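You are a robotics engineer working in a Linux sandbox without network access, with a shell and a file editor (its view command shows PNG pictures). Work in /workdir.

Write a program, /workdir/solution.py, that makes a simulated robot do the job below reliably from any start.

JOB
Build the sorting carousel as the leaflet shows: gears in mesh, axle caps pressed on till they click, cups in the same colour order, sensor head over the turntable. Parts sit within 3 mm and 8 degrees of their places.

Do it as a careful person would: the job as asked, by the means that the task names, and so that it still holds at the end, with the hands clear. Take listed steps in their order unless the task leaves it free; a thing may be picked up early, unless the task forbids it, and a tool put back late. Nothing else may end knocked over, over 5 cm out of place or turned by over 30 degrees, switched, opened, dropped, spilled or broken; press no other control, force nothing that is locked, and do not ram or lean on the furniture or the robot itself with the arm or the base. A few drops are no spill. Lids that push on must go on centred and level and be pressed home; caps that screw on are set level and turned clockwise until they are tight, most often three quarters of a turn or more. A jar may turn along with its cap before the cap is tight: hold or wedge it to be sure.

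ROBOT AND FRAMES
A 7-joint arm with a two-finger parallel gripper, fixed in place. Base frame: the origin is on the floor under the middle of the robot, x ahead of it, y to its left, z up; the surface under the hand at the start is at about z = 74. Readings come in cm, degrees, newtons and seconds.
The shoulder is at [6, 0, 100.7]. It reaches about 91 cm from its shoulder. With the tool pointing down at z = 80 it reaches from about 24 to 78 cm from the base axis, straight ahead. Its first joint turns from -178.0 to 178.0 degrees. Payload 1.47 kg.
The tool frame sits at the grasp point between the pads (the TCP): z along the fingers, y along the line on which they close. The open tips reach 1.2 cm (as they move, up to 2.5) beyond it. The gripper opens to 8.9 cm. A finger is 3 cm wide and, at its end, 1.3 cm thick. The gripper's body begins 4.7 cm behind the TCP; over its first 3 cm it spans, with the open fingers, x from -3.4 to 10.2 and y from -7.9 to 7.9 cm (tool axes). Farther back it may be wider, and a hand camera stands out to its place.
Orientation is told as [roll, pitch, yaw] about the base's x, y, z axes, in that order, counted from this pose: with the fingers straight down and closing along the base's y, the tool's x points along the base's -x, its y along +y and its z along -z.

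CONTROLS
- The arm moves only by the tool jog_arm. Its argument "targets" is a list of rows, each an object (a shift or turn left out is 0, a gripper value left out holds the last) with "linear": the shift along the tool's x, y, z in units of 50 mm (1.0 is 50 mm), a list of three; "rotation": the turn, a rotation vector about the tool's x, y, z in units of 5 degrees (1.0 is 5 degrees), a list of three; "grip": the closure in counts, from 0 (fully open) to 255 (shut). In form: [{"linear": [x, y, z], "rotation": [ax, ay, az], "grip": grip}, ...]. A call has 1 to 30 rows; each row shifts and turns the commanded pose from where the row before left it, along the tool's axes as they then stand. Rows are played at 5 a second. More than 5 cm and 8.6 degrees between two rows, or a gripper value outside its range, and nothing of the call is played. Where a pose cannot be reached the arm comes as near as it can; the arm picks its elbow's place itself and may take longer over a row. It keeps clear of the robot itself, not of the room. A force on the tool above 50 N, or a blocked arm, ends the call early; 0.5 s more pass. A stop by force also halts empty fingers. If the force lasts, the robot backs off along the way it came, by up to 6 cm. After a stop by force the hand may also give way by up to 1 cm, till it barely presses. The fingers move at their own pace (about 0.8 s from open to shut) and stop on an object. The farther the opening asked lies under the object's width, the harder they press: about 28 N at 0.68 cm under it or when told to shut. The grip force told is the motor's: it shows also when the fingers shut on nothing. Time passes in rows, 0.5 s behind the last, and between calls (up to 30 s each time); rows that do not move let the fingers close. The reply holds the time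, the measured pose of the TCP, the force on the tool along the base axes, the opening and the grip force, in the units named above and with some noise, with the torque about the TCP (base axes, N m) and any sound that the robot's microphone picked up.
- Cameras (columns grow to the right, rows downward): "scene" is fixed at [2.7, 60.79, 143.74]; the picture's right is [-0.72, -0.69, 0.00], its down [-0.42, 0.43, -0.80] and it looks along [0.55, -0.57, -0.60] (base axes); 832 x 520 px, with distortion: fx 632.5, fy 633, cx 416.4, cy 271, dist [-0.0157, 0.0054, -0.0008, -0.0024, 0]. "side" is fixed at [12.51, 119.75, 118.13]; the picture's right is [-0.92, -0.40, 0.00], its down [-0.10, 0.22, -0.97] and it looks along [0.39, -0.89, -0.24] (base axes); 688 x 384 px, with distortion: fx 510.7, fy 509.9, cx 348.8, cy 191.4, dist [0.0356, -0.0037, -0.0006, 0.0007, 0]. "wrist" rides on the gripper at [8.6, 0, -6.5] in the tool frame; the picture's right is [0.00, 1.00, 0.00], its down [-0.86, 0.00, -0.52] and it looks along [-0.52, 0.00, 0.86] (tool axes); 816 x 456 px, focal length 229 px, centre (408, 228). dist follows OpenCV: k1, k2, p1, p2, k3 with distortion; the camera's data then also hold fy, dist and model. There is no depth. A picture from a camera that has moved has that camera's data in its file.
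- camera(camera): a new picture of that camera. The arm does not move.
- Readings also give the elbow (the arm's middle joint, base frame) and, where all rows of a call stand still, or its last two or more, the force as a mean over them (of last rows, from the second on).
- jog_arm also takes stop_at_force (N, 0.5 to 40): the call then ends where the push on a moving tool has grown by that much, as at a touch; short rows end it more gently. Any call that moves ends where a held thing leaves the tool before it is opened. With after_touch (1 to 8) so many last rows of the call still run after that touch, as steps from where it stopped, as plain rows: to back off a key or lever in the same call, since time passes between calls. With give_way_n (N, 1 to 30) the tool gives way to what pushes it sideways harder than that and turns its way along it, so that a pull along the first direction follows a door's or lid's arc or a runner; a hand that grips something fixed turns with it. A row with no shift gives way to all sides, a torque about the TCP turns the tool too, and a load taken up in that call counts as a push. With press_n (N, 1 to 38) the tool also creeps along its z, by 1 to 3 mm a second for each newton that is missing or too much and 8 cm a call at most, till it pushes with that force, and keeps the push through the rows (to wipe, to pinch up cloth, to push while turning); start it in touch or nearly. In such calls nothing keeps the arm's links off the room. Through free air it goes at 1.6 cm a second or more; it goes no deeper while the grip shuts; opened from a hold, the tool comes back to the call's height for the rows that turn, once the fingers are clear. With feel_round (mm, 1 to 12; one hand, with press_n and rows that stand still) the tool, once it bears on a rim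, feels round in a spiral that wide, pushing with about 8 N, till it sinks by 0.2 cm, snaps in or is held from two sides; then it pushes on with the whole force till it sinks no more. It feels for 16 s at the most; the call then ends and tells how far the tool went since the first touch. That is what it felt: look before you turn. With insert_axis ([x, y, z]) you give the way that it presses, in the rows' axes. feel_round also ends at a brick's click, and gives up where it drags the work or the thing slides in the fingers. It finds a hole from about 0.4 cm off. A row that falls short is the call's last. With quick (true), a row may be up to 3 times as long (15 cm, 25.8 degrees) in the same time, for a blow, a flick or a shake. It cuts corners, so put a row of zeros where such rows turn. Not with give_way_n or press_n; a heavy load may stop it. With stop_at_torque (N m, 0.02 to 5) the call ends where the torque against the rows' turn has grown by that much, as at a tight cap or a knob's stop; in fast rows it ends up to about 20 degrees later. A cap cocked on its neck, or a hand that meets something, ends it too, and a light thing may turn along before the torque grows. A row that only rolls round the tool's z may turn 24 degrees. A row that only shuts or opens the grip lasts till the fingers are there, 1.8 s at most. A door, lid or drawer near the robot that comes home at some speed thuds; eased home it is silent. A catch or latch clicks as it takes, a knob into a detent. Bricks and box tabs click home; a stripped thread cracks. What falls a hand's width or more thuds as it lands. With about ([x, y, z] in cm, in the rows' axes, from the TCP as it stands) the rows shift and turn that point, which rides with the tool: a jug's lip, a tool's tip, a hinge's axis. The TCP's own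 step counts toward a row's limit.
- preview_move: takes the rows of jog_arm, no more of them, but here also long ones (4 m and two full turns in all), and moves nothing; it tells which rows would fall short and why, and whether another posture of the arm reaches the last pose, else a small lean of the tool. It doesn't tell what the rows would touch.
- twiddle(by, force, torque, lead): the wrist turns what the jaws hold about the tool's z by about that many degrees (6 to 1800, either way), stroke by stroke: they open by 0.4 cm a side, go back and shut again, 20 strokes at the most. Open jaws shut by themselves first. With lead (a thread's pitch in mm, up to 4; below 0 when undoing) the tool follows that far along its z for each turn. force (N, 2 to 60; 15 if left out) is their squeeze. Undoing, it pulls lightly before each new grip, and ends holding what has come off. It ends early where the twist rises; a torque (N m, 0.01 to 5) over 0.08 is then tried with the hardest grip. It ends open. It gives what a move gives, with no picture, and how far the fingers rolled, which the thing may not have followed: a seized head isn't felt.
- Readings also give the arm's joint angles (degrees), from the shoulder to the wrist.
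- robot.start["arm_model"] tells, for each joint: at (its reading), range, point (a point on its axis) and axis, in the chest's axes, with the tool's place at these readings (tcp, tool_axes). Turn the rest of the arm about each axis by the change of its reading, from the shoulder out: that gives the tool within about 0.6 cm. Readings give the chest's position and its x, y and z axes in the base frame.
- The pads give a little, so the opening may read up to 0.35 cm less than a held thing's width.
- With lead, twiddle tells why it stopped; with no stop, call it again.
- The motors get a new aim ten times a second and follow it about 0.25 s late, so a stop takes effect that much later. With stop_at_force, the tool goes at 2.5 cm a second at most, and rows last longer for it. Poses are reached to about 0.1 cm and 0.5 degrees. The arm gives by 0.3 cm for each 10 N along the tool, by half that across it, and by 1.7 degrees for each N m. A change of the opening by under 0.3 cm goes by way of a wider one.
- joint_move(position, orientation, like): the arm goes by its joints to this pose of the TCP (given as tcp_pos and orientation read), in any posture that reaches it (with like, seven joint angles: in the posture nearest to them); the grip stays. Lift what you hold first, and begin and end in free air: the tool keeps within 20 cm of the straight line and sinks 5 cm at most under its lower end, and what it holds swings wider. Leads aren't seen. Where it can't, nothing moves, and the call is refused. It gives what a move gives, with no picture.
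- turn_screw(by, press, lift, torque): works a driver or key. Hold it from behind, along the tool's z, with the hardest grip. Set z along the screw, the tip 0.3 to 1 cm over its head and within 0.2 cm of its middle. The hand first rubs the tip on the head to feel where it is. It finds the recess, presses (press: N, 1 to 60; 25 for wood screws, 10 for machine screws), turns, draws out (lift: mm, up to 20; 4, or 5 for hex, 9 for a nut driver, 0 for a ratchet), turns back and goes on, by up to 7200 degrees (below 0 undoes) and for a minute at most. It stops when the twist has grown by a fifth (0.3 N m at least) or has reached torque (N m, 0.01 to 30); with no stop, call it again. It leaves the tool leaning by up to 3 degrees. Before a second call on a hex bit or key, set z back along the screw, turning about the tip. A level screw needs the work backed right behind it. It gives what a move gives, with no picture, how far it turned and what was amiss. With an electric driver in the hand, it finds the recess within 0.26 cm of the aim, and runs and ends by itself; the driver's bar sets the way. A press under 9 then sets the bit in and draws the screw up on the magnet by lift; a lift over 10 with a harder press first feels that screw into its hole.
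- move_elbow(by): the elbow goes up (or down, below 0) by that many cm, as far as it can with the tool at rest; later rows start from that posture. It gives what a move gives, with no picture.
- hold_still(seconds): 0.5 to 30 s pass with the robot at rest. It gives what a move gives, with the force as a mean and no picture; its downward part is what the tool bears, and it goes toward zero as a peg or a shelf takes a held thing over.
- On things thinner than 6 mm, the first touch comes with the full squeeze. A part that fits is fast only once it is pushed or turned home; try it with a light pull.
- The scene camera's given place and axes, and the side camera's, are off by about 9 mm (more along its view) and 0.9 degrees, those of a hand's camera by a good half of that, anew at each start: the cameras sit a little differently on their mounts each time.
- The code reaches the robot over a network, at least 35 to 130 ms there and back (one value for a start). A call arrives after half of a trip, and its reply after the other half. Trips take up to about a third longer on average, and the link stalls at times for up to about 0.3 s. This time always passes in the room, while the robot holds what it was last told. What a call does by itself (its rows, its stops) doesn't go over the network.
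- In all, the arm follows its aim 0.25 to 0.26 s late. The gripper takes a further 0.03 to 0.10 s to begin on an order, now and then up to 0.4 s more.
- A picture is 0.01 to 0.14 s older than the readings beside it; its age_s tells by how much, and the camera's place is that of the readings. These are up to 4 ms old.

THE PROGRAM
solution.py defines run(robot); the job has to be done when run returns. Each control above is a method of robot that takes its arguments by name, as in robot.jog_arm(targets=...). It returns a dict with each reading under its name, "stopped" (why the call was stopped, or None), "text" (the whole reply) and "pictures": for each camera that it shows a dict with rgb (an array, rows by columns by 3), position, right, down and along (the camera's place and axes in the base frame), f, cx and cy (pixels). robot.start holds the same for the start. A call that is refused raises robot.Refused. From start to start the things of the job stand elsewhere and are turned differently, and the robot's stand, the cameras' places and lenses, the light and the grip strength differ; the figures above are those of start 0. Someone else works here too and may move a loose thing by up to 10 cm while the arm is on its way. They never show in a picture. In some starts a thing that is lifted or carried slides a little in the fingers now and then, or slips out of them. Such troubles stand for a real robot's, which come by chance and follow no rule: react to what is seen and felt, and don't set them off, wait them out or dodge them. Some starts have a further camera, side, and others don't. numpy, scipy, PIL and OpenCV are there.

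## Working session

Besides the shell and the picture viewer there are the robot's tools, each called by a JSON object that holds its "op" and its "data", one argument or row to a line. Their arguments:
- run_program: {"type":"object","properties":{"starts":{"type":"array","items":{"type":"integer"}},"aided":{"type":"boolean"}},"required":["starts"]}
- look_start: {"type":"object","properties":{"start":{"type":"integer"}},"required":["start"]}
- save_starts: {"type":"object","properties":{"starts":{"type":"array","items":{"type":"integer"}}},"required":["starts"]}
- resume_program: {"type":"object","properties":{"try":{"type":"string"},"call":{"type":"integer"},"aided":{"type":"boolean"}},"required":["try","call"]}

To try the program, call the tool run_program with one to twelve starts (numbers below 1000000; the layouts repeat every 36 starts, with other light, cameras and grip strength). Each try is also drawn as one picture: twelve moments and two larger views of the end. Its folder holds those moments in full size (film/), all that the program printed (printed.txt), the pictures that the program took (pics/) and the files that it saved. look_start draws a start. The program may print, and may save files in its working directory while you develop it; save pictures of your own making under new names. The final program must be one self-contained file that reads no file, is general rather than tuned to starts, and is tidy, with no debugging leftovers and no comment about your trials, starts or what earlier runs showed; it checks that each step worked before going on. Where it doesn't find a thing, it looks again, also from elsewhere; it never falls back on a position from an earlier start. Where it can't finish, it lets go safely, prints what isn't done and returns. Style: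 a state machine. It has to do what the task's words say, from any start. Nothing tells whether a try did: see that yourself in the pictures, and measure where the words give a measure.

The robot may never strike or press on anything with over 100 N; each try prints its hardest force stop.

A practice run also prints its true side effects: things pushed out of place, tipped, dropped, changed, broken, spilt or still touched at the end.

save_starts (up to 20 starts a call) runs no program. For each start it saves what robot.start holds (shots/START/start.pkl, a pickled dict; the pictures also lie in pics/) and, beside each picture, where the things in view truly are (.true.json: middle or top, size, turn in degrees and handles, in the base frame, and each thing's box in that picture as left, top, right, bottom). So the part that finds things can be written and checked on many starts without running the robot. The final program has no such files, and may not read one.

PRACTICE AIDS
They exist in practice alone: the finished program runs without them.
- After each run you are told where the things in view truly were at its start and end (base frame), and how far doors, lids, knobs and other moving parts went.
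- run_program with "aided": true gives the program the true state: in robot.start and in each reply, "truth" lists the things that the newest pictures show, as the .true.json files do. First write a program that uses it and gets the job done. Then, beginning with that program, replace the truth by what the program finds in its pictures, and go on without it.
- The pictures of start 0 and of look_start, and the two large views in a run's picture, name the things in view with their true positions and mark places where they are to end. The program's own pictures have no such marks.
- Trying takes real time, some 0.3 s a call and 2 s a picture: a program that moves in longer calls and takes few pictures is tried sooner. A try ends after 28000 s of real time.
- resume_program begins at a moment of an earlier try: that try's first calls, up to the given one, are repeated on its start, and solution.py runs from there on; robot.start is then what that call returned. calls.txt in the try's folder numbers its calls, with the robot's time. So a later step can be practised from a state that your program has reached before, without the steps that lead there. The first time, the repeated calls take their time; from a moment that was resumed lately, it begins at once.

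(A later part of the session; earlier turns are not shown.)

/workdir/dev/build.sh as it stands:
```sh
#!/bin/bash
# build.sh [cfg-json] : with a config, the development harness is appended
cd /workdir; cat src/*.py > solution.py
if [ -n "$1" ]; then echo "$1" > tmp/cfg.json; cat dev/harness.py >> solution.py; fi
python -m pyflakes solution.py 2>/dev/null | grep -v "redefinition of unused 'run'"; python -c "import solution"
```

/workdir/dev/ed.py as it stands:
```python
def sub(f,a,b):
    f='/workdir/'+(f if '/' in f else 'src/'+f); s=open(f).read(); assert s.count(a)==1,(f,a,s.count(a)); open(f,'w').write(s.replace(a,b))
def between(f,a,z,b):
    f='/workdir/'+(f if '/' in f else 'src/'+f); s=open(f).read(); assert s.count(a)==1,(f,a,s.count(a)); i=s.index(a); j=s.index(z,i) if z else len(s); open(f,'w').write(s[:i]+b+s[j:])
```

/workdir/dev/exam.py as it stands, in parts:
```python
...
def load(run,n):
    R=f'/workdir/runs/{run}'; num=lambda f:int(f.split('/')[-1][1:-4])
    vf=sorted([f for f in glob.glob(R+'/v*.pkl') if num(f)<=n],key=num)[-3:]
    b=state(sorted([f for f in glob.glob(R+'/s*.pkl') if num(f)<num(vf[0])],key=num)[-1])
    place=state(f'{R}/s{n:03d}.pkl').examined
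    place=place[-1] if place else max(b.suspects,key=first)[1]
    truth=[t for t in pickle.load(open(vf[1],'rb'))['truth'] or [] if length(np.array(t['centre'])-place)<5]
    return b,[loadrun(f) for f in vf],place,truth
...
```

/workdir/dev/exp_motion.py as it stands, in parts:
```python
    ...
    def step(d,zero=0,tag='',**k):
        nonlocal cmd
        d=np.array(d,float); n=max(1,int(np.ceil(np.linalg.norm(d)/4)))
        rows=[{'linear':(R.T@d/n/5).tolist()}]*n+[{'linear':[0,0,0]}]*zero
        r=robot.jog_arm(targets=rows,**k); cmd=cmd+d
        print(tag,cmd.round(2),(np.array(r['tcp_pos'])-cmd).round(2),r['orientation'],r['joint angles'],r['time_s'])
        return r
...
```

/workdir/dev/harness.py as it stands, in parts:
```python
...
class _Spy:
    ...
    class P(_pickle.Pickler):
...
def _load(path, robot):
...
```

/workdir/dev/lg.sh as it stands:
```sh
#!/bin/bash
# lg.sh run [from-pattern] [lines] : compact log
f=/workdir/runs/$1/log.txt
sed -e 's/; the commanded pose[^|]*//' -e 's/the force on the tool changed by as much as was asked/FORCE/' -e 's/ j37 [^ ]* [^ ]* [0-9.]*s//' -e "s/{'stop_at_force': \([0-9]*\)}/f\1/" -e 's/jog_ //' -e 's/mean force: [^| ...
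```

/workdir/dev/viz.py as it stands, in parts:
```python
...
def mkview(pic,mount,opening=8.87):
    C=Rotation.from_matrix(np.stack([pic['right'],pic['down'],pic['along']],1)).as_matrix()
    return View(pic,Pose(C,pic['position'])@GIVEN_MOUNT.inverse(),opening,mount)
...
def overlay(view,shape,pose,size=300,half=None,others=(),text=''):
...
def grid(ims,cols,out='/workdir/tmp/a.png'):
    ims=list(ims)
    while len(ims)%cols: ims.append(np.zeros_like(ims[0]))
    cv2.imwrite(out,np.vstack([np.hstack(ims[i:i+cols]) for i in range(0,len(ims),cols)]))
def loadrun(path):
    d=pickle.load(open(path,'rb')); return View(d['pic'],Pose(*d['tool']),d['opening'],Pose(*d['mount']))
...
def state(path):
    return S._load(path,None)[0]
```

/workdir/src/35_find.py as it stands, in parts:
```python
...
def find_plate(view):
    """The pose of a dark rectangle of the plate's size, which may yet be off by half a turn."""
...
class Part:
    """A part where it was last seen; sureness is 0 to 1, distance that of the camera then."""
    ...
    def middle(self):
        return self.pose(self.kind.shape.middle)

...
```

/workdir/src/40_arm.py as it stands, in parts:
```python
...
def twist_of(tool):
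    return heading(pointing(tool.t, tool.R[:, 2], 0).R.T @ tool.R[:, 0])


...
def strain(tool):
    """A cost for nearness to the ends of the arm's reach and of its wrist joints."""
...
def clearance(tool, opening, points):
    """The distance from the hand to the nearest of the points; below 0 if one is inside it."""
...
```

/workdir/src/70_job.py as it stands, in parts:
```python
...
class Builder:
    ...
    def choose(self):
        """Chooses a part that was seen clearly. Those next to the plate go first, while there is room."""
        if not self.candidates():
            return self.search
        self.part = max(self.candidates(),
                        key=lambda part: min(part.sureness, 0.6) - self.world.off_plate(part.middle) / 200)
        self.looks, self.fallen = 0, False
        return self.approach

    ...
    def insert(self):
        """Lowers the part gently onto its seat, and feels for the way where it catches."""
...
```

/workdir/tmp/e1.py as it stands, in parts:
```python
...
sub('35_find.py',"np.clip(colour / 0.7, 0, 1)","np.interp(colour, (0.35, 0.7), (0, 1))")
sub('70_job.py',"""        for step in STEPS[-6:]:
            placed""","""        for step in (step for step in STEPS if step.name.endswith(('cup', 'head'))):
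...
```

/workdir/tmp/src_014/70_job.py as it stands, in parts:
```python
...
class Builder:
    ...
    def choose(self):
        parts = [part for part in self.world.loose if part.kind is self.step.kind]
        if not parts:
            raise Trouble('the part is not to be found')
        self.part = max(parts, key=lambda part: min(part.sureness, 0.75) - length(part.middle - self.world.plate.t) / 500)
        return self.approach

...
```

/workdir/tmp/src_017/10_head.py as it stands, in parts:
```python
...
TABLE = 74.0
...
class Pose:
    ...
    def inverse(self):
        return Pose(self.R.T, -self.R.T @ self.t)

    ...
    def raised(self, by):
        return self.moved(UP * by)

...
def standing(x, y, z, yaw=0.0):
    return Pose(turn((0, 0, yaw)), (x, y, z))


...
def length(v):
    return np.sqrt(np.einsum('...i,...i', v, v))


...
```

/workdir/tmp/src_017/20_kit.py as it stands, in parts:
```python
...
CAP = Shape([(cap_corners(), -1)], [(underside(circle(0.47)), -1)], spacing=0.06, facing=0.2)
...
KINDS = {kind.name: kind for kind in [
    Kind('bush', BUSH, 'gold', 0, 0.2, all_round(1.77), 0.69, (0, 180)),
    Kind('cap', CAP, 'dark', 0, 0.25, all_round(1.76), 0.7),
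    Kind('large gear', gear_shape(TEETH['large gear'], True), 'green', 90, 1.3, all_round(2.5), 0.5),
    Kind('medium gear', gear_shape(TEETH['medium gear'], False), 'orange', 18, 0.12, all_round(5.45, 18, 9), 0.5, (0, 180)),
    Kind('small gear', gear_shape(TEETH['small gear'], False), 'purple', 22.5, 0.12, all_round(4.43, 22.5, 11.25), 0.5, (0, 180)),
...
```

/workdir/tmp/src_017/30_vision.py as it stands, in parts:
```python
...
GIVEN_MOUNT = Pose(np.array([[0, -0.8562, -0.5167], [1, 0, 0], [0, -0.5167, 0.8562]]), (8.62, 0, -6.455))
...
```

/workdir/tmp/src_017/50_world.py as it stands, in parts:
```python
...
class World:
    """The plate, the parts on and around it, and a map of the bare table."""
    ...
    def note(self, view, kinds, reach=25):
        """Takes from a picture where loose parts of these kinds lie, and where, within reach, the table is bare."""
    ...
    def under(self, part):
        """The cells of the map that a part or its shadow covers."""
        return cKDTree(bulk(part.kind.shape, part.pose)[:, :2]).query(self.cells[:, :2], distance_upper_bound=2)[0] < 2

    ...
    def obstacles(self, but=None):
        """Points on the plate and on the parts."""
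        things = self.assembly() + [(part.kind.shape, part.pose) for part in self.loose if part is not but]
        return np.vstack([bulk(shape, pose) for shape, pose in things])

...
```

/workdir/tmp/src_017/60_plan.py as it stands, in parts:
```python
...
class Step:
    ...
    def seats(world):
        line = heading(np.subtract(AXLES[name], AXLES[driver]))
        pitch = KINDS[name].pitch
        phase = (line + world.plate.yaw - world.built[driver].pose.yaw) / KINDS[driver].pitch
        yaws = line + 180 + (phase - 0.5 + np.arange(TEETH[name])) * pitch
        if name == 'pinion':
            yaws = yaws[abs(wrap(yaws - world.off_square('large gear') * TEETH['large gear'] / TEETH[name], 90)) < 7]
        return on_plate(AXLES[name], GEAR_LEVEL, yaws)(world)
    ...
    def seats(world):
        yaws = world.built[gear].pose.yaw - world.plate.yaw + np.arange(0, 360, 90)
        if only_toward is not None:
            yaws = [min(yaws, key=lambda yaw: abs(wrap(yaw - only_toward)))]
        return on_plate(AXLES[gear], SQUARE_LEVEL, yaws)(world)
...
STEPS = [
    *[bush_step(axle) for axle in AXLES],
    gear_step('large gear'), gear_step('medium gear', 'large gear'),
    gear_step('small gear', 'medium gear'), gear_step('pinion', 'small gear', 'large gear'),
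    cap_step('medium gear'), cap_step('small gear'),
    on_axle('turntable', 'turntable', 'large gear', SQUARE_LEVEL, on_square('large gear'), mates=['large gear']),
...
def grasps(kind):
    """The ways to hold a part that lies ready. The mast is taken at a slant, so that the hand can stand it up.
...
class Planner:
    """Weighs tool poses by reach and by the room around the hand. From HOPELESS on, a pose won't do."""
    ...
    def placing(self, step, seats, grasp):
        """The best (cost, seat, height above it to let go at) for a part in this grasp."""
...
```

```bash
cd /workdir; cat > tmp/t1.py <<'E'
import sys,glob; sys.path.insert(0,'/workdir/dev')
from viz import *
D='/workdir/runs/017_start19'; fs=sorted(glob.glob(D+'/v*.pkl')); W=state(D+'/s011.pkl').world; ims=[]
for f in fs[5:11]:
    v=loadrun(f); old=list(W.loose); W.note(v,list(KINDS.values()),np.inf)
    for p in W.loose:
        if p.kind.name=='cap' and p not in old: print(f[-8:],p.middle,W.plate.inverse()(p.middle),round(p.sureness,2),round(p.distance)); ims.append(overlay(v,CAP,p.pose,200,40,text=f'{p.sureness:.2f}'))
grid(ims,len(ims))
E
python tmp/t1.py
```

```text
v013.pkl [47.906 28.07  74.79 ] [-23.416 -13.142   0.79 ] 1.0 35
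v013.pkl [ 54.557 -14.584  74.79 ] [19.214 -6.339  0.79 ] 1.0 35
v013.pkl [51.732 -1.745 74.79 ] [ 6.386 -9.209  0.79 ] 1.0 29
v013.pkl [ 42.321 -12.77   74.79 ] [ 17.444 -18.581   0.79 ] 1.0 32
v021.pkl [ 58.802 -38.372  74.79 ] [42.987 -2.008  0.79 ] 0.46 30
v021.pkl [ 51.147 -39.478  74.79 ] [44.121 -9.658  0.79 ] 0.55 32
```

View /workdir/tmp/a.png

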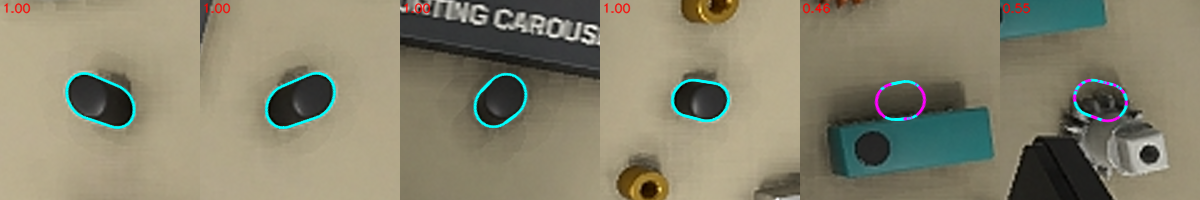

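```bash
cd /workdir; python - <<'E'
import sys; sys.path.insert(0,'/workdir/dev')
from ed import *
sub('70_job.py',"min(part.sureness, 0.6)","min(part.sureness, 0.75)")
E
dev/build.sh '{"patch":"slip.py","drop":[""],"share":0.85,"troubles":6}'
```

```text
(no output)
```

{"op": "run_program", "data": {
  "starts": [10,11]
}}

```text
start 10: the program ran to its end; ended at 7964 s after 2226 calls; force stops 0; side effects: sc yellow on the floor; picture: runs/018_start10/film.png
truly, at the start (base frame, cm): large gear middle [65.7, -13.2, 75.9], turned -56.0 degrees; medium gear middle [67.0, -30.4, 74.5], turned 85.0 degrees; small gear middle [59.1, -23.8, 74.5], turned -9.0 degrees; pinion middle [52.1, -24.4, 75.9], turned 114.0 degrees; brass bush middle [41.6, 4.4, 74.7], turned -100.0 degrees; brass bush middle [70.5, 0.6, 74.7], turned 152.0 degrees; brass bush middle [45.1, 34.2, 74.7], turned 168.0 degrees; brass bush middle [45.6, 3.1, 74.7], turned -99.0 degrees; turntable middle [68.8, 41.1, 75.5], turned -15.0 degrees; red sorting cup middle [45.8, 40.1, 75.2], turned 110.0 degrees; green sorting cup middle [46.7, 24.5, 75.2], turned 127.0 degrees; blue sorting cup middle [45.9, 10.0, 75.2], turned -174.0 degrees; yellow sorting cup middle [39.4, 14.4, 75.2], turned -82.0 degrees; crank handle middle [48.5, -12.2, 75.8], turned 32.0 degrees; square mast middle [41.4, -19.5, 74.7], turned -19.0 degrees; sensor head middle [39.8, -30.5, 75.2], turned 14.0 degrees
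truly, at the end (base frame, cm): large gear middle [61.0, 13.2, 76.9], turned 90.0 degrees; medium gear middle [67.0, -30.4, 74.5], turned 85.0 degrees; small gear middle [59.1, -23.8, 74.5], turned -9.0 degrees; pinion middle [52.1, -24.4, 75.9], turned 114.0 degrees; brass bush middle [60.2, 0.3, 75.7], turned -167.0 degrees; brass bush middle [68.3, 7.1, 75.9], turned 143.0 degrees; brass bush middle [62.0, 3.6, 75.7], turned 90.0 degrees; brass bush middle [59.0, 7.0, 75.7], turned -70.0 degrees; turntable middle [68.8, 41.1, 75.5], turned -15.0 degrees; red sorting cup middle [45.8, 40.1, 75.2], turned 110.0 degrees; green sorting cup middle [46.7, 24.5, 75.2], turned 127.0 degrees; blue sorting cup middle [45.9, 10.0, 75.2], turned -174.0 degrees; yellow sorting cup middle [-20.3, 23.8, 1.2], turned -178.0 degrees; crank handle middle [48.5, -12.2, 75.8], turned 32.0 degrees; square mast middle [61.0, 21.6, 80.1], turned -90.0 degrees; sensor head middle [61.0, 19.3, 84.5], turned -90.0 degrees
 be seen in its place
green cup: the turntable is not to be seen in its place
green cup: the turntable is not to be seen in its place
green cup: the turntable is not to be seen in its place
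green cup: the turntable is not to be seen in its place
green cup: the turntable is not to be seen in its place
green cup: the turntable is not to be seen in its place
blue cup: the turntable is not to be seen in its place
blue cup: the turntable is not to be seen in its place
blue cup: the turntable is not to be seen in its place
blue cup: the turntable is not to be seen in its place
blue cup: the turntable is not to be seen in its place
blue cup: the turntable is not to be seen in its place
yellow cup: the turntable is not to be seen in its place
yellow cup: the turntable is not to be seen in its place
yellow cup: the turntable is not to be seen in its place
yellow cup: the turntable is not to be seen in its place
yellow cup: the turntable is not to be seen in its place
yellow cup: the turntable is not to be seen in its place
mast: dropped
sensor head: dropped
sensor head: the part does not go home
sensor head: the part does not go home
red cup: the part is not to be seen on its seat
red cup: the turntable is not to be seen in its place
red cup: the turntable is not to be seen in its place
red cup: the turntable is not to be seen in its place
red cup: the turntable is not to be seen in its place
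red cup: the turntable is not to be seen in its place
green cup: the part is not to be seen on its seat
green cup: the turntable is not to be seen in its place
green cup: the turntable is not to be seen in its place
green cup: the turntable is not to be seen in its place
green cup: the turntable is not to be seen in its place
green cup: the turntable is not to be seen in its place
blue cup: the part is not to be seen on its seat
blue cup: the turntable is not to be seen in its place
blue cup: the turntable is not to be seen in its place
blue cup: the turntable is not to be seen in its place
blue cup: the turntable is not to be seen in its place
blue cup: the turntable is not to be seen in its place
yellow cup: the part is not to be seen on its seat
yellow cup: the part is not to be found
yellow cup: the part is not to be found
yellow cup: the part is not to be found
yellow cup: the part is not to be found
yellow cup: the part is not to be found
sensor head: the part is not to be seen on its seat
sensor head: the part is out of reach
The carousel is built.
real 8716 calls 2225

start 11: the program ran to its end; ended at 4468 s after 1392 calls; force stops 0; side effects: none; picture: runs/018_start11/film.png
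truly, at the start (base frame, cm): large gear middle [70.0, -13.7, 75.9], turned 136.0 degrees; medium gear middle [72.6, -24.8, 74.5], turned -110.0 degrees; small gear middle [48.0, -31.3, 74.5], turned 77.0 degrees; pinion middle [51.9, -17.4, 75.9], turned -170.0 degrees; brass bush middle [44.4, 10.5, 74.7], turned -46.0 degrees; brass bush middle [48.3, 26.0, 74.7], turned 20.0 degrees; brass bush middle [48.5, -12.0, 74.7], turned -145.0 degrees; brass bush middle [56.9, -8.5, 74.7], turned 139.0 degrees; turntable middle [69.9, 34.5, 75.5], turned -161.0 degrees; red sorting cup middle [50.4, 37.4, 75.2], turned 80.0 degrees; green sorting cup middle [53.3, 10.4, 75.2], turned 159.0 degrees; blue sorting cup middle [41.8, 26.9, 75.2], turned 51.0 degrees; yellow sorting cup middle [50.3, 49.5, 75.2], turned 114.0 degrees; crank handle middle [45.7, 20.1, 75.8], turned 151.0 degrees; square mast middle [47.1, -3.1, 74.7], turned 12.0 degrees; sensor head middle [55.7, -29.5, 75.2], turned 114.0 degrees
truly, at the end (base frame, cm): large gear middle [66.0, 13.1, 78.3], turned -180.0 degrees; medium gear middle [64.0, 7.0, 76.9], turned 142.0 degrees; small gear middle [67.0, 3.6, 76.9], turned -27.0 degrees; pinion middle [65.2, 0.3, 78.3], turned -4.0 degrees; brass bush middle [65.3, 0.3, 75.7], turned 23.0 degrees; brass bush middle [67.0, 3.6, 75.7], turned 126.0 degrees; brass bush middle [64.0, 7.0, 75.7], turned 24.0 degrees; brass bush middle [66.0, 13.2, 75.7], turned -153.0 degrees; turntable middle [66.0, 13.1, 80.8], turned -179.0 degrees; red sorting cup middle [69.1, 10.2, 81.0], turned -13.0 degrees; green sorting cup middle [69.0, 16.2, 81.0], turned -153.0 degrees; blue sorting cup middle [62.8, 16.1, 81.0], turned 67.0 degrees; yellow sorting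 cup middle [63.1, 10.1, 81.0], turned 86.0 degrees; crank handle middle [63.6, 0.4, 81.1], turned 176.0 degrees; square mast middle [56.3, 20.2, 74.7], turned -7.0 degrees; sensor head middle [41.4, 10.1, 75.2], turned -7.0 degrees
bush for the large gear: dropped
bush for the medium gear: dropped
bush for the small gear: dropped
bush for the pinion: dropped
large gear: dropped
medium gear: dropped
small gear: dropped
pinion: dropped
cap for the medium gear: dropped
cap for the small gear: dropped
turntable: dropped
turntable: the arm did not get there (stopped in row 8: the held thing left the tool; the commanded pose is now the measured one)
turntable: the arm did not get there (stopped in row 8: the held thing left the tool; the commanded pose is now the measured one)
crank: dropped
cap for the large gear: dropped
cap for the pinion: dropped
cap for the pinion: the arm did not get there (stopped in row 6: the held thing left the tool; the commanded pose is now the measured one)
red cup: dropped
green cup: dropped
green cup: the arm did not get there (stopped in row 16: the held thing left the tool; the commanded pose is now the measured one)
blue cup: dropped
yellow cup: dropped
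mast: dropped
mast: the arm did not get there (None)
mast: the arm did not get there (None)
mast: the arm did not get there (None)
mast: the arm did not get there (None)
mast: the arm did not get there (None)
sensor head: dropped
sensor head: the arm did not get there (stopped in row 8: the held thing left the tool; the commanded pose is now the measured one)
sensor head: the part is not to be seen on its seat
sensor head: the part is not to be seen on its seat
sensor head: the part is not to be seen on its seat
sensor head: the part is not to be seen on its seat
sensor head: it found no way there; nothing moved
sensor head: it found no way there; nothing moved
sensor head: it found no way there; nothing moved
sensor head: it found no way there; nothing moved
The carousel is built.
real 4989 calls 1387
```

```bash
cd /workdir; dev/sum.sh 018_start11 | cut -c1-420; dev/sum.sh 018_start10 | head -8 | cut -c1-700
```

```text
== 018_start11
calibrate [None] ->11 cpu 2.0 match 0.95 [ 0.54 -0.9 -0.05 0.01 -0.2 0.44 0.13 0.09 -1.16] plate [66.04 9.6 74. ] -90.05
bush large: <survey23> A0.77/c2.69/l10 C#29 c / !!dropped!! E#40 0.87/a0/z0.00 A0.81/c2.71/l10 C#47 c1.98 0.72/0.78 g1.08 K#53 [0.9 0.82 0.58]
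bush medium: A0.87/c0.94/l0 C#59 c0.83 0.72/0.78 !!dropped!! E#70 0.89/a0/z0.00 A0.83/c0.94/l0 C#77 c0.88 0.49/0.76 g0.34 K#84 [0.85 0.5 0.58]
bush small: A0.95/c0.94/l0 C#91 c0.83 0.49/0.76 !!dropped!! E#102 0.90/a0/z0.00 A0.90/c0.94/l0 C#109 c0.80 0.75/0.79 g0.27 K#116 [0.8 0.45 0.51]
bush pinion: A0.94/c0.94/l0 C#122 c0.94 0.75/0.79 !!dropped!! E#133 0.86/a86/z0.01 R42.08/l2>58/a38 <put_down144> E#152 0.95/a0/z0.00 A0.83/c0.94/l0 C#159 c0.83 0.73/0.75 g0.13 K#167 [0.84 0.48 0.59]
large: A0.84/c0.13/l0 C#173 c0.00 0.73/0.75 !!dropped!! E#186 0.80/a0/z0.00 A0.86/c0.70/l10 C#194 c0.00 0.84/0.85 g0.05 K#200 [0.88 0.88 0.22]
medium: I0.89/-0.1 A0.98/c0.93/l10 C#210 c0.02 0.84/0.85 !!dropped!! E#221 0.97/a0/z0.00 I0.89/-0.1 A0.95/c0.70/l0 C#230 c0.00 0.93/0.93 g-0.00 K#237 [0.97 0.97 0.31]
small: I0.97/-0.1 A0.92/c2.65/l0 C#245 c1.95 0.93/0.93 !!dropped!! E#256 0.93/a0/z0.00 I0.96/-0.1 A0.95/c2.65/l0 C#265 c1.99 0.92/0.93 g0.00 K#271 [0.97 0.96 0.24]
pinion: I0.96/-0.2,0.91/0.1 A0.89/c0.34/l0 C#280 c0.18 0.92/0.93 !!dropped!! E#291 0.81/a0/z0.00 I0.93/0.0,0.90/-0.0 A0.78/c0.34/l0 C#301 c0.40 0.84/0.86 g0.02 K#307 [0.83 0.81 0.39]
cap medium: A1.00/c1.46/l0 C#313 c1.08 0.84/0.86 !!dropped!! E#326 0.84/a111/z0.12 R6.74/l27>-26/a58 <put_down337> E#345 0.93/a91/z0.05 R5.47/l19>-26/a46 <put_down355> E#363 1.00/a0/z0.00 A1.00/c1.46/l0 C#371 c1.37 0.98/1.00 g0.11 s-0.01 K#384 [0.96 0.96 0.35]
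cap small: A0.98/c1.46/l0 C#390 c1.25 0.98/1.00 !!dropped!! E#403 0.98/a179/z0.00 R8.85/l-11>58/a110 <put_down413> E#421 0.94/a89/z0.02 R3.41/l-5>58/a26 <put_down431> E#439 1.00/a0/z0.00 A1.00/c1.46/l0 C#447 c1.50 0.43/0.47 g0.08 s-0.04 K#458 [0.91 0.79 0.4]
turntable: I0.88/-0.1 A0.86/c0.70/l10 C#466 c0.00 0.43/0.47 !!dropped!! E#477 0.85/a0/z0.00 I0.89/0.0 A0.84/c0.70/l10 C#486 c0.00 0.43/0.47 !!the arm did not get there (stopped in ro!! E#497 0.84/a0/z0.00 I0.89/0.0 A0.86/c0.70/l10 C#505 c0.00 0.43/0.47 !!the arm did not get there (stopped in ro!! E#516 0.85/a0/z0.00 I0.85/-0.0 A0.84/c0.70/l10 C#525 c0.00 0.79/0.79 g0.04 K#532 [0.82 0.8 0.41]
crank: I0.80/-0.7 A0.85/c0.72/l0 C#540 c0.39 0.79/0.79 !!dropped!! E#551 0.81/a0/z0.00 I0.84/0.0 A0.85/c0.88/l10 C#560 c0.12 0.64/0.60 FEEL g-0.03 K#569 [0.67 0.7 0.41]
cap large: A0.97/c1.26/l10 C#575 c0.51 0.64/0.60 !!dropped!! E#588 1.00/a0/z0.00 A0.99/c1.26/l10 C#595 c0.79 0.98/1.00 g0.10 s-0.00 K#609 [1.0 1.0 0.32]
SKIP cap for the pinion: A1.00/c0.86/l0 C#615 c0.87 0.98/1.00 !!dropped!! E#626 0.96/a92/z-0.01 R4.14/l-8>58/a26 <put_down637> E#648 0.98/a178/z-0.01 R8.96/l-10>58/a110 <put_down658> E#669 0.93/a89/z0.06 R3.32/l-5>58/a26 <put_down676> !!the arm did not get there (stopped in ro!! E#700 0.82/a179/z0.00 R8.88/l-11>58/a110 <put_down711> E#719 0.87/a88/z-0.03 R/l>/a
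red cup: <give_up721> I0.82/-0.1 A0.82/c0.91/l0 C#729 c0.77 0.98/1.00 !!dropped!! E#740 0.77/a0/z0.00 I0.83/-0.1 A0.81/c0.91/l0 C#749 c0.60 0.59/0.70 g0.05 K#756 [0.87 0.85 0.35]
green cup: I0.79/0.0 A0.77/c1.06/l10 C#764 c0.18 0.59/0.70 !!dropped!! E#775 0.73/a173/z-0.35 R7.96/l-30>58/a86 <put_down781> !!the arm did not get there (stopped in ro!! E#792 0.90/a90/z0.03 R2.54/l54>-26/a10 <put_down803> E#811 0.75/a0/z0.00 I0.80/0.1 A0.80/c0.91/l0 C#820 c1.02 0.68/0.65 g0.04 K#826 [0.94 0.94 0.33]
blue cup: I0.74/0.1 A0.91/c0.91/l0 C#834 c0.31 0.68/0.65 !!dropped!! E#845 0.80/a179/z-0.22 R8.52/l-37>58/a86 <put_down857> E#868 0.90/a89/z-0.04 R1.97/l53>-26/a10 <put_down879> E#887 0.75/a0/z0.00 I0.74/-0.2 A0.83/c0.91/l0 C#896 c0.60 0.71/0.69 g-0.01 K#902 [0.78 0.73 0.21]
yellow cup: I0.66/-0.1 A0.95/c0.91/l0 C#910 c0.68 0.71/0.69 !!dropped!! E#921 0.93/a1/zcup] R0.73/l-0>0/a0 <put_down932> E#940 0.91/a0/zcup] I0.66/0.0 A0.91/c0.91/l0 C#949 c0.97 0.87/0.89 g0.02 K#956 [0.94 0.93 0.18]
SKIP mast: A0.98/c12.05/l55 C#965 c11.08 0.87/0.89 !!dropped!! E#980 0.00/a90/z0.95 E#987 0.82/a0/z0.00 A0.78/c26.80/l35 C#998 c24.49 0.87/0.89 !!the arm did not get there (None)!! <put_down1004> E#1029 0.00/a90/z-0.20 E#1036 0.96/a0/z0.00 A0.91/c26.98/l35 C#1046 c24.55 0.87/0.89 !!the arm did not get there (None)!! <put_down1052> E#1065 0.87/a0/z0.00 A0.86/c26.94/l35 C#1077 c24.60 0.87/0.89 !!the arm did not get the
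sensor head: <give_up1155> A0.92/c0.46/l0 C#1162 c0.00 0.87/0.89 !!dropped!! E#1173 0.90/a0/z0.00 A0.72/c0.17/l0 C#1179 c0.00 0.87/0.89 !!the arm did not get there (stopped in ro!! E#1190 0.82/a0/z0.00 A0.81/c1.55/l17 C#1198 c0.04 0.71/0.73 g-0.14 K#1212 [0.19 0.15 0.24 0.17 0.13 0.15 0.19 0.22 0.17 0.29 0.34 0.24]
sensor head: !!the part is not to be seen on its seat!! E#1228 0.85/a0/z0.00 A0.76/c0.75/l10 C#1236 c0.01 0.76/0.77 g-0.32 K#1251 [0.28 0.24 0.24 0.28 0.13 0.16 0.2 0.24 0.18 0.31 0.34 0.28]
sensor head: !!the part is not to be seen on its seat!! E#1261 0.85/a0/z0.00 A0.75/c2.30/l24 C#1268 c0.07 0.77/0.76 g-0.17 K#1280 [0.13 0.11 0.1 0.15 0.12 0.16 0.27 0.32 0.3 0.34 0.27 0.22]
SKIP sensor head: !!the part is not to be seen on its seat!! E#1292 0.90/a179/z-0.09 R8.09/l-24>58/a98 <put_down1304> E#1329 0.83/a90/z0.02 R/l>/a
sensor head: <give_up1331> <finish1333> K#1340 [0.13 0.14 0.19 0.29 0.19 0.18 0.21 0.17 0.2 0.26 0.35 0.28]
SKIP sensor head: !!the part is not to be seen on its seat!! E#1367 0.72/a90/z0.06 R1.33/l54>-26/a10 <put_down1373> !!it found no way there; nothing moved!! <put_down1375> !!it found no way there; nothing moved!! <put_down1377> !!it found no way there; nothing moved!! <put_down1379> !!it found no way there; nothing moved!!
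 <give_up1382> <finish1387>
== 018_start10
calibrate [None] ->11 cpu 2.3 match 0.91 [ 1.01 -0.34 -2.9 -0.81 -0.04 -0.17 -0.15 0.22 0.02] plate [61.01 9.66 74. ] -89.90
SKIP bush for the large gear: <survey23> A0.84/c3.18/l17 C#30 c / !!dropped!! E#41 0.87/a88/z0.98 R40.89/l16>-26/a46 !!the arm did not get there (None)!! E#54 0.86/a90/z0.94 R42.84/l-18>58/a14 !!the arm did not get there (None)!! E#68 0.78/a88/z1.00 R45.42/l44>-26/a22 !!the fingers met something!!
bush medium: <give_up73> A0.86/c0.96/l0 C#79 c / !!dropped!! E#90 0.79/a89/z1.02 R51.02/l-19>58/a14 !!nothing of the right width is between th!! E#106 0.82/a4/z0.90 R2.23/l8>10/a0 <put_down118> E#126 0.88/a0/z0.00 A0.94/c0.94/l0 C#135 c1.04 0.74/0.84 g0.10 K#142 [0.82 0.64 0.49]
bush small: A0.94/c0.94/l0 C#149 c0.83 0.74/0.84 !!dropped!! E#160 0.91/a0/z0.00 A0.95/c0.94/l0 C#168 c0.78 0.65/0.77 g0.09 K#175 [0.84 0.47 0.52]
bush pinion: A0.98/c0.94/l0 C#182 c0.76 0.65/0.77 !!dropped!! E#195 0.88/a0/z0.00 A0.97/c0.94/l0 C#202 c0.94 0.56/0.79 g0.08 K#208 [0.79 0.41 0.48]
large: A0.77/c0.13/l0 C#215 c0.00 0.56/0.79 !!dropped!! E#226 0.45/a146/z0.80 R8.35/l10>58/a98 <put_down236> E#246 0.40/a149/z-0.45 R5.83/l-29>58/a62 <put_down260> E#271 0.76/a0/z0.00 A0.80/c0.13/l0 C#278 c0.00 0.73/0.74 g-0.27 K#290 [0.18 0.14 0.14 0.23 0.15 0.14 0.21 0.18 0.13 0.31 0.2 0.14]
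large: !!the part is not to be seen on its seat!! E#300 0.86/a0/z0.96 R1.57/l10>10/a0 <put_down310> E#318 0.74/a0/z0.00 A0.81/c0.13/l0 C#326 c0.00 0.73/0.75 g-0.31 K#338 [0.22 0.18 0.15 0.24 0.18 0.15 0.21 0.15 0.15 0.23 0.2 0.15]Exception ignored on flushing sys.stdout:
BrokenPipeError: [Errno 32] Broken pipe
```

```bash
cd /workdir; dev/lg.sh 018_start11 'choose \[mast' 75 200 | grep -v -e '^scan' | head -60
```

```text
choose [mast] ->956 cpu 0.0 
#957 30 t 2950.2 [45.16, 6.05, 84.81] err [ 0.03 0.07 -0.09] F [0.7, -0.4, -0.5] o 2.84 
#958 3 t 2951.3 [45.13, 5.93, 81.92] err [-0. -0.05 0.06] F [0.2, -0.5, -1.0] o 2.84 
approach [mast] ->959 cpu 1.5 [47.11 -3.03 74.7 ] yaw 102.5 sure 0.98 cost 12.05 lean 55 twist 76
#960 8 t 2954.8 [46.61, -0.99, 80.7] err [-0.05 0. -0.06] F [-0.4, -0.9, -0.5] o 2.84 
#961 10 f8 t 2957.4 [46.7, -1.09, 76.76] err [ 0.04 -0.1 -0.1 ] F [0.1, 0.2, 0.0] o 2.84 
#962 3 t 2958.6 [46.67, -0.96, 76.88] err [0.01 0.03 0.02] F [-0.1, -1.5, -0.8] o 2.84 
#963 1 t 2959.8 [46.67, -0.97, 76.88] err [ 0.01 -0.02 -0.01] F [0.6, -0.7, 0.3] o 1.41 
#964 1 t 2960.8 [46.57, -0.99, 78.13] err [-0.09 -0.04 -0.08] F [-0.4, -0.3, -0.8] o 1.41 
#965 30 t 2967.4 [63.8, 21.15, 92.53] err [-0.07 0.05 0.07] F [0.2, 0.2, 0.0] o 8.87 heard: thud
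DROP mast [-11.55 -2.25 18.53]
carry [mast] ->965 cpu 0.2 cost 11.08 drop 0 twist -68 still 0.87 n=189 [-0. 0.02 -0.01 -0.73 0. ] slid 0.89 [ 0.01 -0. 0.01 -0.29]
TROUBLE dropped
#966 1 t 2968.8 [63.8, 21.18, 92.54] err [-0.07 0.08 0.08] F [0.0, -0.3, 0.2] o 2.13 
#967 3 t 2969.9 [63.8, 21.18, 92.55] err [-0.07 0.08 0.09] F [0.6, 1.2, -0.3] o 2.13 
#968 1 t 2971.5 [63.8, 21.18, 92.55] err [-0.07 0.08 0.09] F [0.3, -0.1, 0.1] o 8.89 
recover [mast] ->968 cpu 0.0 
search [mast] ->968 cpu 0.3 
#969 21 t 2976.7 [58.94, 22.46, 87.81] err [-0.03 -0. 0.03] F [-0.4, 0.1, -1.0] o 8.89 
#971 10 t 2995.1 [43.15, 0.09, 87.76] err [-0.09 -0.04 -0.02] F [-0.1, 0.5, 0.9] o 8.89 
#973 8 t 3008.8 [38.23, 5.14, 89.03] err [0.05 0.12 0.03] F [-0.4, 0.6, 0.2] o 8.89 
#975 26 t 3027.7 [72.6, 24.33, 88.32] err [-0.04 -0.1 -0.07] F [0.5, 0.2, -0.1] o 8.89 
#977 19 t 3032.4 [72.66, 24.44, 88.08] err [ 0.02 0.01 -0. ] F [0.1, 1.0, 0.1] o 8.89 
#979 19 t 3037.1 [72.73, 24.39, 88.4] err [ 0.09 -0.04 0.01] F [0.4, 0.4, 0.1] o 8.89 
examine [mast] ->980 cpu 14.1 sure 0.00 [0. 0. 0.16] at [68.43 24.09 80.05] askew 90 low 0.95
#981 30 t 3057.3 [60.66, 26.24, 87.95] err [-0.05 0.07 0.06] F [0.0, -1.3, 0.3] o 8.89 
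#982 8 t 3059.5 [58.17, 26.56, 87.74] err [ 0.01 0.02 -0.04] F [-0.4, -0.4, 0.5] o 8.89 
#984 19 t 3064.3 [58.23, 26.57, 87.84] err [0.07 0.03 0.06] F [0.7, 0.7, -0.3] o 8.89 
#986 19 t 3069.0 [58.17, 26.58, 87.78] err [0.01 0.04 0. ] F [0.3, 0.1, 0.7] o 8.89 
examine [mast] ->987 cpu 13.8 sure 0.82 [ 0.84 681. 0.69] at [59.65 28.07 74.7 ] askew 0 low 0.00
inspect [mast] ->987 cpu 0.0 
choose [mast] ->987 cpu 0.0 
#988 move 0 {'by': 8} t 3083.1 [58.18, 26.61, 87.82] err [0.02 0.05 0.05] F [0.4, 0.5, -0.7] o 8.89 out of reach, approached as far as the arm can: row 1
#989 29 t 3089.8 [55.63, 25.92, 82.05] err [ 0.05 -0. -0.06] F [0.1, 0.1, 0.3] o 2.84 
approach [mast] ->990 cpu 1.7 [59.67 28.18 74.7 ] yaw -151.8 sure 0.78 cost 26.80 lean 35 twist -1
#991 6 t 3093.1 [58.69, 27.69, 81.1] err [-0.01 0.04 0.09] F [1.2, -0.3, -1.1] o 2.84 
#992 10 f8 t 3095.7 [58.64, 27.71, 77.05] err [-0.06 0.06 -0.06] F [-0.2, 0.1, -0.3] o 2.84 
#993 1 t 3096.9 [58.66, 27.69, 77.05] err [-0.01 0.01 -0.03] F [0.3, 1.0, 0.4] o 1.42 
#994 11 t 3099.8 [58.65, 27.73, 103.96] err [-0.02 0.05 -0.04] F [-0.3, 0.3, -1.5] o 1.42 
#995 9 t 3102.2 [46.94, 9.52, 103.93] err [-0.1 -0.09 -0.07] F [-0.5, 0.2, -1.1] o 1.42 
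#996 join 0 {'orientation': [0, 0, -166.8198602197558]} t 3103.8 [47.04, 9.62, 104.03] err [0.05 0.06 0.05] F [-0.3, 0.2, -0.2] o 1.42 
#997 23 t 3108.5 [63.67, 22.2, 92.91] err [-2.38 -1.88 1.41] F [0.5, -0.3, -0.5] o 1.42 out of reach, approached as far as the arm can: row 19 (row 19: the arm is stretched; short by 0.4 cm and 1.0 de
#998 4 t 3109.3 [63.63, 22.27, 92.88] err [-2.42 -1.81 1.38] F [0.3, 0.1, 0.3] o 1.42 out of reach, approached as far as the arm can: row 1 (row 1: the arm is stretched; short by 0.5 cm and 2.0 degree
carry [mast] ->998 cpu 0.3 cost 24.49 drop 0 twist -68 still 0.87 n=189 [-0. 0.02 -0.01 -0.73 0. ] slid 0.89 [ 0.02 -0. 0.01 -0.27]
TROUBLE the arm did not get there (None)
recover [mast] ->998 cpu 0.0 
#999 21 t 3115.8 [50.24, 33.95, 88.35] err [ 0.1 0.05 -0.05] F [0.1, 0.3, -1.2] o 1.42 
#1000 6 t 3117.6 [50.28, 33.98, 80.04] err [ 0.14 0.08 -0.08] F [-1.2, -0.7, -0.5] o 1.42 
#1001 8 f4 t 3120.1 [50.14, 33.8, 77.14] err [-0. -0.1 0.07] F [0.6, 0.3, -0.2] o 1.42 stopped in row 8: FORCE
#1002 1 t 3121.0 [50.1, 33.9, 77.12] err [-0.03 0.11 -0.03] F [0.5, 0.3, 0.3] o 2.21 
#1003 8 t 3123.2 [50.17, 33.84, 88.14] err [ 0.04 0.05 -0.06] F [-0.2, -0.1, -0.4] o 2.21 
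#1004 1 t 3124.8 [50.17, 33.85, 88.12] err [ 0.02 0.03 -0.05] F [0.1, -0.4, 0.1] o 8.85 
put_down [mast] ->1004 cpu 1.8 
search [mast] ->1004 cpu 0.3 
#1005 7 t 3127.1 [50.2, 33.84, 104.06] err [0.05 0.02 0.06] F [0.1, 0.6, 0.2] o 8.85 
#1006 10 t 3129.7 [47.17, 9.48, 103.82] err [ 0.13 -0.13 -0.18] F [0.1, 0.1, -0.8] o 8.85 
#1007 join 0 {'orientation': [0, 0, -166.8198602197558]} t 3131.4 [47.07, 9.61, 103.91] err [-0.04 0.07 -0. ] F [-0.2, 0.1, -0.2] o 8.85 
#1008 12 t 3134.5 [48.7, 29.11, 87.95] err [0.04 0.03 0.17] F [-0.2, -0.4, 0.1] o 8.85 
#1010 6 t 3147.1 [57.32, 23.73, 87.85] err [-0.06 -0. 0.07] F [0.1, 0.3, -0.8] o 8.85 
#1012 8 t 3160.0 [47.88, 10.63, 88.95] err [-0.07 -0.02 -0.05] F [0.2, -0.3, -0.5] o 8.85 
```

```bash
cd /workdir; cat > tmp/t1.py <<'E'
import sys,glob; sys.path.insert(0,'/workdir/dev')
from viz import *
D='/workdir/runs/018_start11'
fs=sorted(glob.glob(D+'/s*.pkl'),key=lambda f:int(f.split('/s')[-1][:-4]))
for f in fs:
    k=int(f.split('/s')[-1][:-4])
    if 956<=k<=965:
        b,name,n=S._load(f,None); print(k,name,b.step.name)
b=state(D+'/s958.pkl') if False else None
for f in fs:
    k=int(f.split('/s')[-1][:-4])
    if k>956:
        b=state(f)
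        if b.grasp: break
W=b.world; print([(p.kind.name,p.middle.round(1),round(p.sureness,2)) for p in W.loose]); P=Planner(W,b.part)
for g in list(grasps(b.step.kind))[:3]:
  for seat in b.step.seats(W):
    t=seat@g.tool
    near=P.obstacles[length(P.obstacles-t.t)<15]
    print('lean',round(np.degrees(np.arccos(-t.R[2,2]))),'twist',round(twist_of(t)),'axis',t.R[:,2].round(2),'strain',round(max(strain(t),strain(t.raised(5))),2),'clr',round(clearance(t,g.width+.7,near),2),'sur',round(clearance(t,g.width+.7,P.surroundings),2))
E
python tmp/t1.py
```

```text
956 approach mast
959 pick mast
963 carry mast
965 recover mast
[('sensor head', array([ 55.6, -29.6,  75.2]), 0.96), ('mast', array([47.1, -3. , 74.7]), 0.98)]
lean 35 twist 108 axis [ 0.    0.57 -0.82] strain 0.0 clr -1.41 sur 13.37
lean 35 twist 19 axis [-0.57  0.   -0.82] strain 45.81 clr -0.26 sur 4.82
lean 35 twist -68 axis [-0.   -0.57 -0.82] strain 11.03 clr 1.95 sur 13.74
lean 35 twist -159 axis [ 0.57 -0.   -0.82] strain 11.15 clr -0.25 sur 17.05
lean 45 twist 108 axis [ 0.    0.71 -0.71] strain 0.0 clr -3.07 sur 12.86
lean 45 twist 19 axis [-0.71  0.   -0.71] strain 59.86 clr -0.62 sur 3.09
lean 45 twist -68 axis [-0.   -0.71 -0.71] strain 17.94 clr 1.91 sur 11.8
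lean 45 twist -159 axis [ 0.71 -0.   -0.71] strain 11.37 clr -0.57 sur 17.05
lean 55 twist 108 axis [ 0.    0.82 -0.57] strain 0.0 clr -3.49 sur 12.31
lean 55 twist 19 axis [-0.82  0.   -0.57] strain 72.43 clr -0.84 sur 0.91
lean 55 twist -68 axis [-0.   -0.82 -0.57] strain 24.62 clr 1.54 sur 9.12
lean 55 twist -159 axis [ 0.82 -0.   -0.57] strain 11.14 clr -0.88 sur 17.05
```

```bash
cd /workdir; cat dev/plan_all.py; cat dev/maps.py; python - <<'E'
import sys; sys.path.insert(0,'/workdir/dev')
from viz import *
import json
for n in range(24):
    d=pickle.load(open(f'/workdir/shots/{n}/start.pkl','rb'))
    P=find_plate(mkview(d['pictures']['wrist'],GIVEN_MOUNT)); print(n,P.t[:2],P.yaw,end=' | ')
E
```

```text
import sys,json,glob,time; sys.path.insert(0,'/workdir/dev')
from viz import *
NAMES={'brass bush':'bush','crank handle':'crank','square mast':'mast'}
def world_of(n):
    d=pickle.load(open(f'/workdir/shots/{n}/start.pkl','rb')); v=mkview(d['pictures']['wrist'],GIVEN_MOUNT)
    T=list({tuple(t['centre']):t for f in glob.glob(f'/workdir/shots/{n}/pics/*.true.json') for t in json.load(open(f))['things']}.values())
    P=find_plate(v); f,m=calibrate([v],P); P=f.pose
    if (P.R[:,1]@(P.t-SHOULDER))<0: P=P@standing(0,0,0,180)
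    v.mount=m; W=World(P,table_colour_around([v],P)); W.note(v,list(KINDS.values())); seen=W.loose
    # shift of the one-view estimate against the truth
    pairs=[(p.middle-t['centre'])[:2] for p in seen for t in T if p.kind.name==NAMES.get(t['name'],t['name'].replace(' sorting','')) and length((p.middle-t['centre'])[:2])<2.5 and W.off_plate(p.middle)<15]
    off=np.r_[np.median(pairs,0),0] if pairs else np.zeros(3)
    W.plate=P.moved(-off); W.loose=[Part(p.kind,p.pose.moved(-off)) for p in seen if p.kind.name=='cap' and p.sureness>.55]
    for t in T:
        k=KINDS[NAMES.get(t['name'],t['name'].replace(' sorting',''))]; c=np.r_[t['centre'][:2],TABLE]
        old=[p for p in seen if p.kind is k and length((p.middle-c)[:2])<2.5]
        if k.name=='mast': pose=resting(k.shape,LYING,t['yaw']+90*(t['size'][0]<5),c)
        else: pose=resting(k.shape,np.eye(3),old[0].pose.yaw if old else t['yaw'],c)
        W.loose.append(Part(k,pose))
    W.bare[:]=W.bare|~W.seen&False
    return W
if __name__=='__main__':
  for n in map(int,sys.argv[1:]):
    W=world_of(n); now=viewpoint(W.plate.t,0); out=[]
    for st in STEPS:
        c=[p for p in W.loose if p.kind is st.kind]
        if not c: W.built[st.name]=Part(st.kind,st.seats(W)[0]); out.append(f'(no {st.kind.name})'); continue
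        part=min(c,key=lambda p:W.off_plate(p.middle)); P=Planner(W,part); cost,pose,g=P.picking(st,part,now,[]); pc,seat,drop=P.placing(st,st.seats(W),g); tool=pose@g.tool
        if cost>4: out.append(f'{st.name} {cost:.1f} [place {pc:.1f} strain {strain(tool):.1f}/{strain(tool.raised(5)):.1f} obst {clearance(tool,g.width+PICK_ROOM,P.obstacles):.2f} surr {clearance(tool,g.width+PICK_ROOM,P.surroundings):.1f} lean {np.degrees(np.arccos(-tool.R[2,2]*.99999)):.0f} at {W.plate.inverse()(part.middle)[:2].round(0)} r {length((part.middle-SHOULDER)[:2]):.0f}]')
        W.take(part); W.built[st.name]=Part(st.kind,seat); now=seat@g.tool
    print(n,W.plate.t[:2].round(0),round(W.plate.yaw),'; '.join(out),flush=True)
import sys,glob; sys.path.insert(0,'/workdir/dev')
from viz import *
def replay(R):
    vs=[loadrun(f) for f in sorted(glob.glob(f'/workdir/runs/{R}/v*.pkl'))[:11]]; b=state(f'/workdir/runs/{R}/s011.pkl')
    f,m=calibrate(vs[:5],b.world.plate); W=World(f.pose,table_colour_around(vs[:5],f.pose))
    for v in vs: v.mount=m
    for v in vs[:5]: W.note(v,())
    for v in vs[5:]: W.note(v,list(KINDS.values()))
    return W,vs
def draw(W,vs,k=4.5):
    P=W.plate(level(np.array(list(itertools.product(np.arange(-70,70,1/k),np.arange(-45,45,1/k)))),0)).reshape(int(140*k),int(90*k),3)
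    im=np.zeros(P.shape[:2]+(3,),np.float32); best=np.full(P.shape[:2],1e9)
    for v in vs:
        px=v.project(P); ok=v.mask_at(v.open_view,px); d=length(P-v.camera.t); use=ok&(d<best); im[use]=v.sample(px)[use]; best[use]=d[use]
    im=np.ascontiguousarray(im.transpose(1,0,2)[::-1,:,::-1].clip(0,255).astype(np.uint8))
    xy=lambda p:(int((p[0]+70)*k),int((45-p[1])*k))
    s=W.plate.inverse()(W.surroundings())
    for p in s[np.argsort(s[:,2])]: cv2.circle(im,xy(p),1,(0,int(max(0,255-p[2]*10)),255),-1)
    for p in W.loose: cv2.putText(im,f'{p.kind.name[:3]}{p.sureness*10:.0f}',xy(W.plate.inverse()(p.middle)),0,.35,(255,0,0),1,cv2.LINE_AA)
    return im
if __name__=='__main__': grid([draw(*replay(R)) for R in sys.argv[1:]],2,'/workdir/tmp/b.png')
0 [66.5 -0.5] 87.0 | 1 [ 64.5 -10.5] 93.0 | 2 [60.5 -6. ] 87.0 | 3 [ 61.5 -11. ] 87.0 | 4 [66.5  4.5] 87.0 | 5 [53.  31.5] 135.0 | 6 [60.   9.5] 93.0 | 7 [66.  -5.5] 93.0 | 8 [61.5 -1. ] 93.0 | 9 [59.5 -5.5] 90.0 | 10 [60. 10.] 93.0 | 11 [65.5 10.5] 87.0 | 12 [55.5  4.5] 93.0 | 13 [61.5 -1. ] 90.0 | 14 [71.  -5.5] 93.0 | 15 [56.5  4.5] 93.0 | 16 [60.5  5. ] 87.0 | 17 [60.5 -5. ] 90.0 | 18 [ 65.5 -10.5] 87.0 | 19 [60.5  4.5] 87.0 | 20 [55.5 -1. ] 90.0 | 21 [56.5 -4.5] 90.0 | 22 [55.5 -1. ] 87.0 | 23 [ 60.5 -10.5] 90.0 | 
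```

```bash
cd /workdir; dev/sum.sh 014_start5 | head -3 | cut -c1-200; cat > dev/reach.py <<'E'
import sys,json,glob,time; sys.path.insert(0,'/workdir/dev')
from viz import *
base=state('/workdir/runs/017_start19/s023.pkl').world
def world_at(x,y):
    W=World(standing(x,y,TABLE,-90),base.table_colour); W.bare,W.seen=base.bare.copy(),base.seen.copy()
    for p in base.loose: W.bare|=base.under(p)
    return W
if __name__=='__main__':
  for x,y in eval(sys.argv[1]):
    W=world_at(x,y); out=[]
    for st in STEPS:
        if len(sys.argv)>2 and not st.name.startswith(tuple(sys.argv[2:])): W.built[st.name]=Part(st.kind,st.seats(W)[0]); continue
        P=Planner(W); seats=st.seats(W); gs=list(grasps(st.kind))
        if len(seats)>=24: gs=gs[:11]
        best=min(((P.placing(st,seats,g),g) for g in gs),key=lambda o:o[0][0]+o[1].cost); (pc,seat,drop),g=best; t=seat@g.tool
        if pc+g.cost>3 or len(sys.argv)>2: out.append(f'{st.name} {pc:.1f}+{g.cost:.1f} l{np.degrees(np.arccos(-t.R[2,2]*.99999)):.0f} t{twist_of(t):.0f} h{g.tool.t[2]:.1f}')
        W.built[st.name]=Part(st.kind,seat)
    print(x,y,'; '.join(out),flush=True)
E
time python dev/reach.py "[(71,9.6),(71,-10.4),(56,9.6),(56,-10.4),(76,9.6),(76,-10.4),(71,4.6),(51,0)]"
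```

```text
== 014_start5
calibrate [None] ->11 cpu 2.3 match 0.96 [ 1.01 0.8 -0.07 -0.15 0.1 -0.42 0.53 0.63 1.71] plate [54.01 32.3 74. ] -45.07
bush large: <survey23> A0.81/c2.68/l10 A0.74/c2.68/l10 A0.85/c2.68/l10 C#35 c2.07 0.70/0.86 g1.03 K#42 [0.84 0.8 0.64]
71 9.6 mast 26.3+0.3 l35 t-70 h7.2
71 -10.4 
56 9.6 
56 -10.4 
76 9.6 mast 42.1+0.3 l35 t-71 h7.2
76 -10.4 mast 13.7+0.3 l35 t-87 h7.2
71 4.6 mast 17.1+0.3 l35 t-74 h7.2
51 0 
real	3m15.093s
user	2m54.450s
sys	0m20.820s
```

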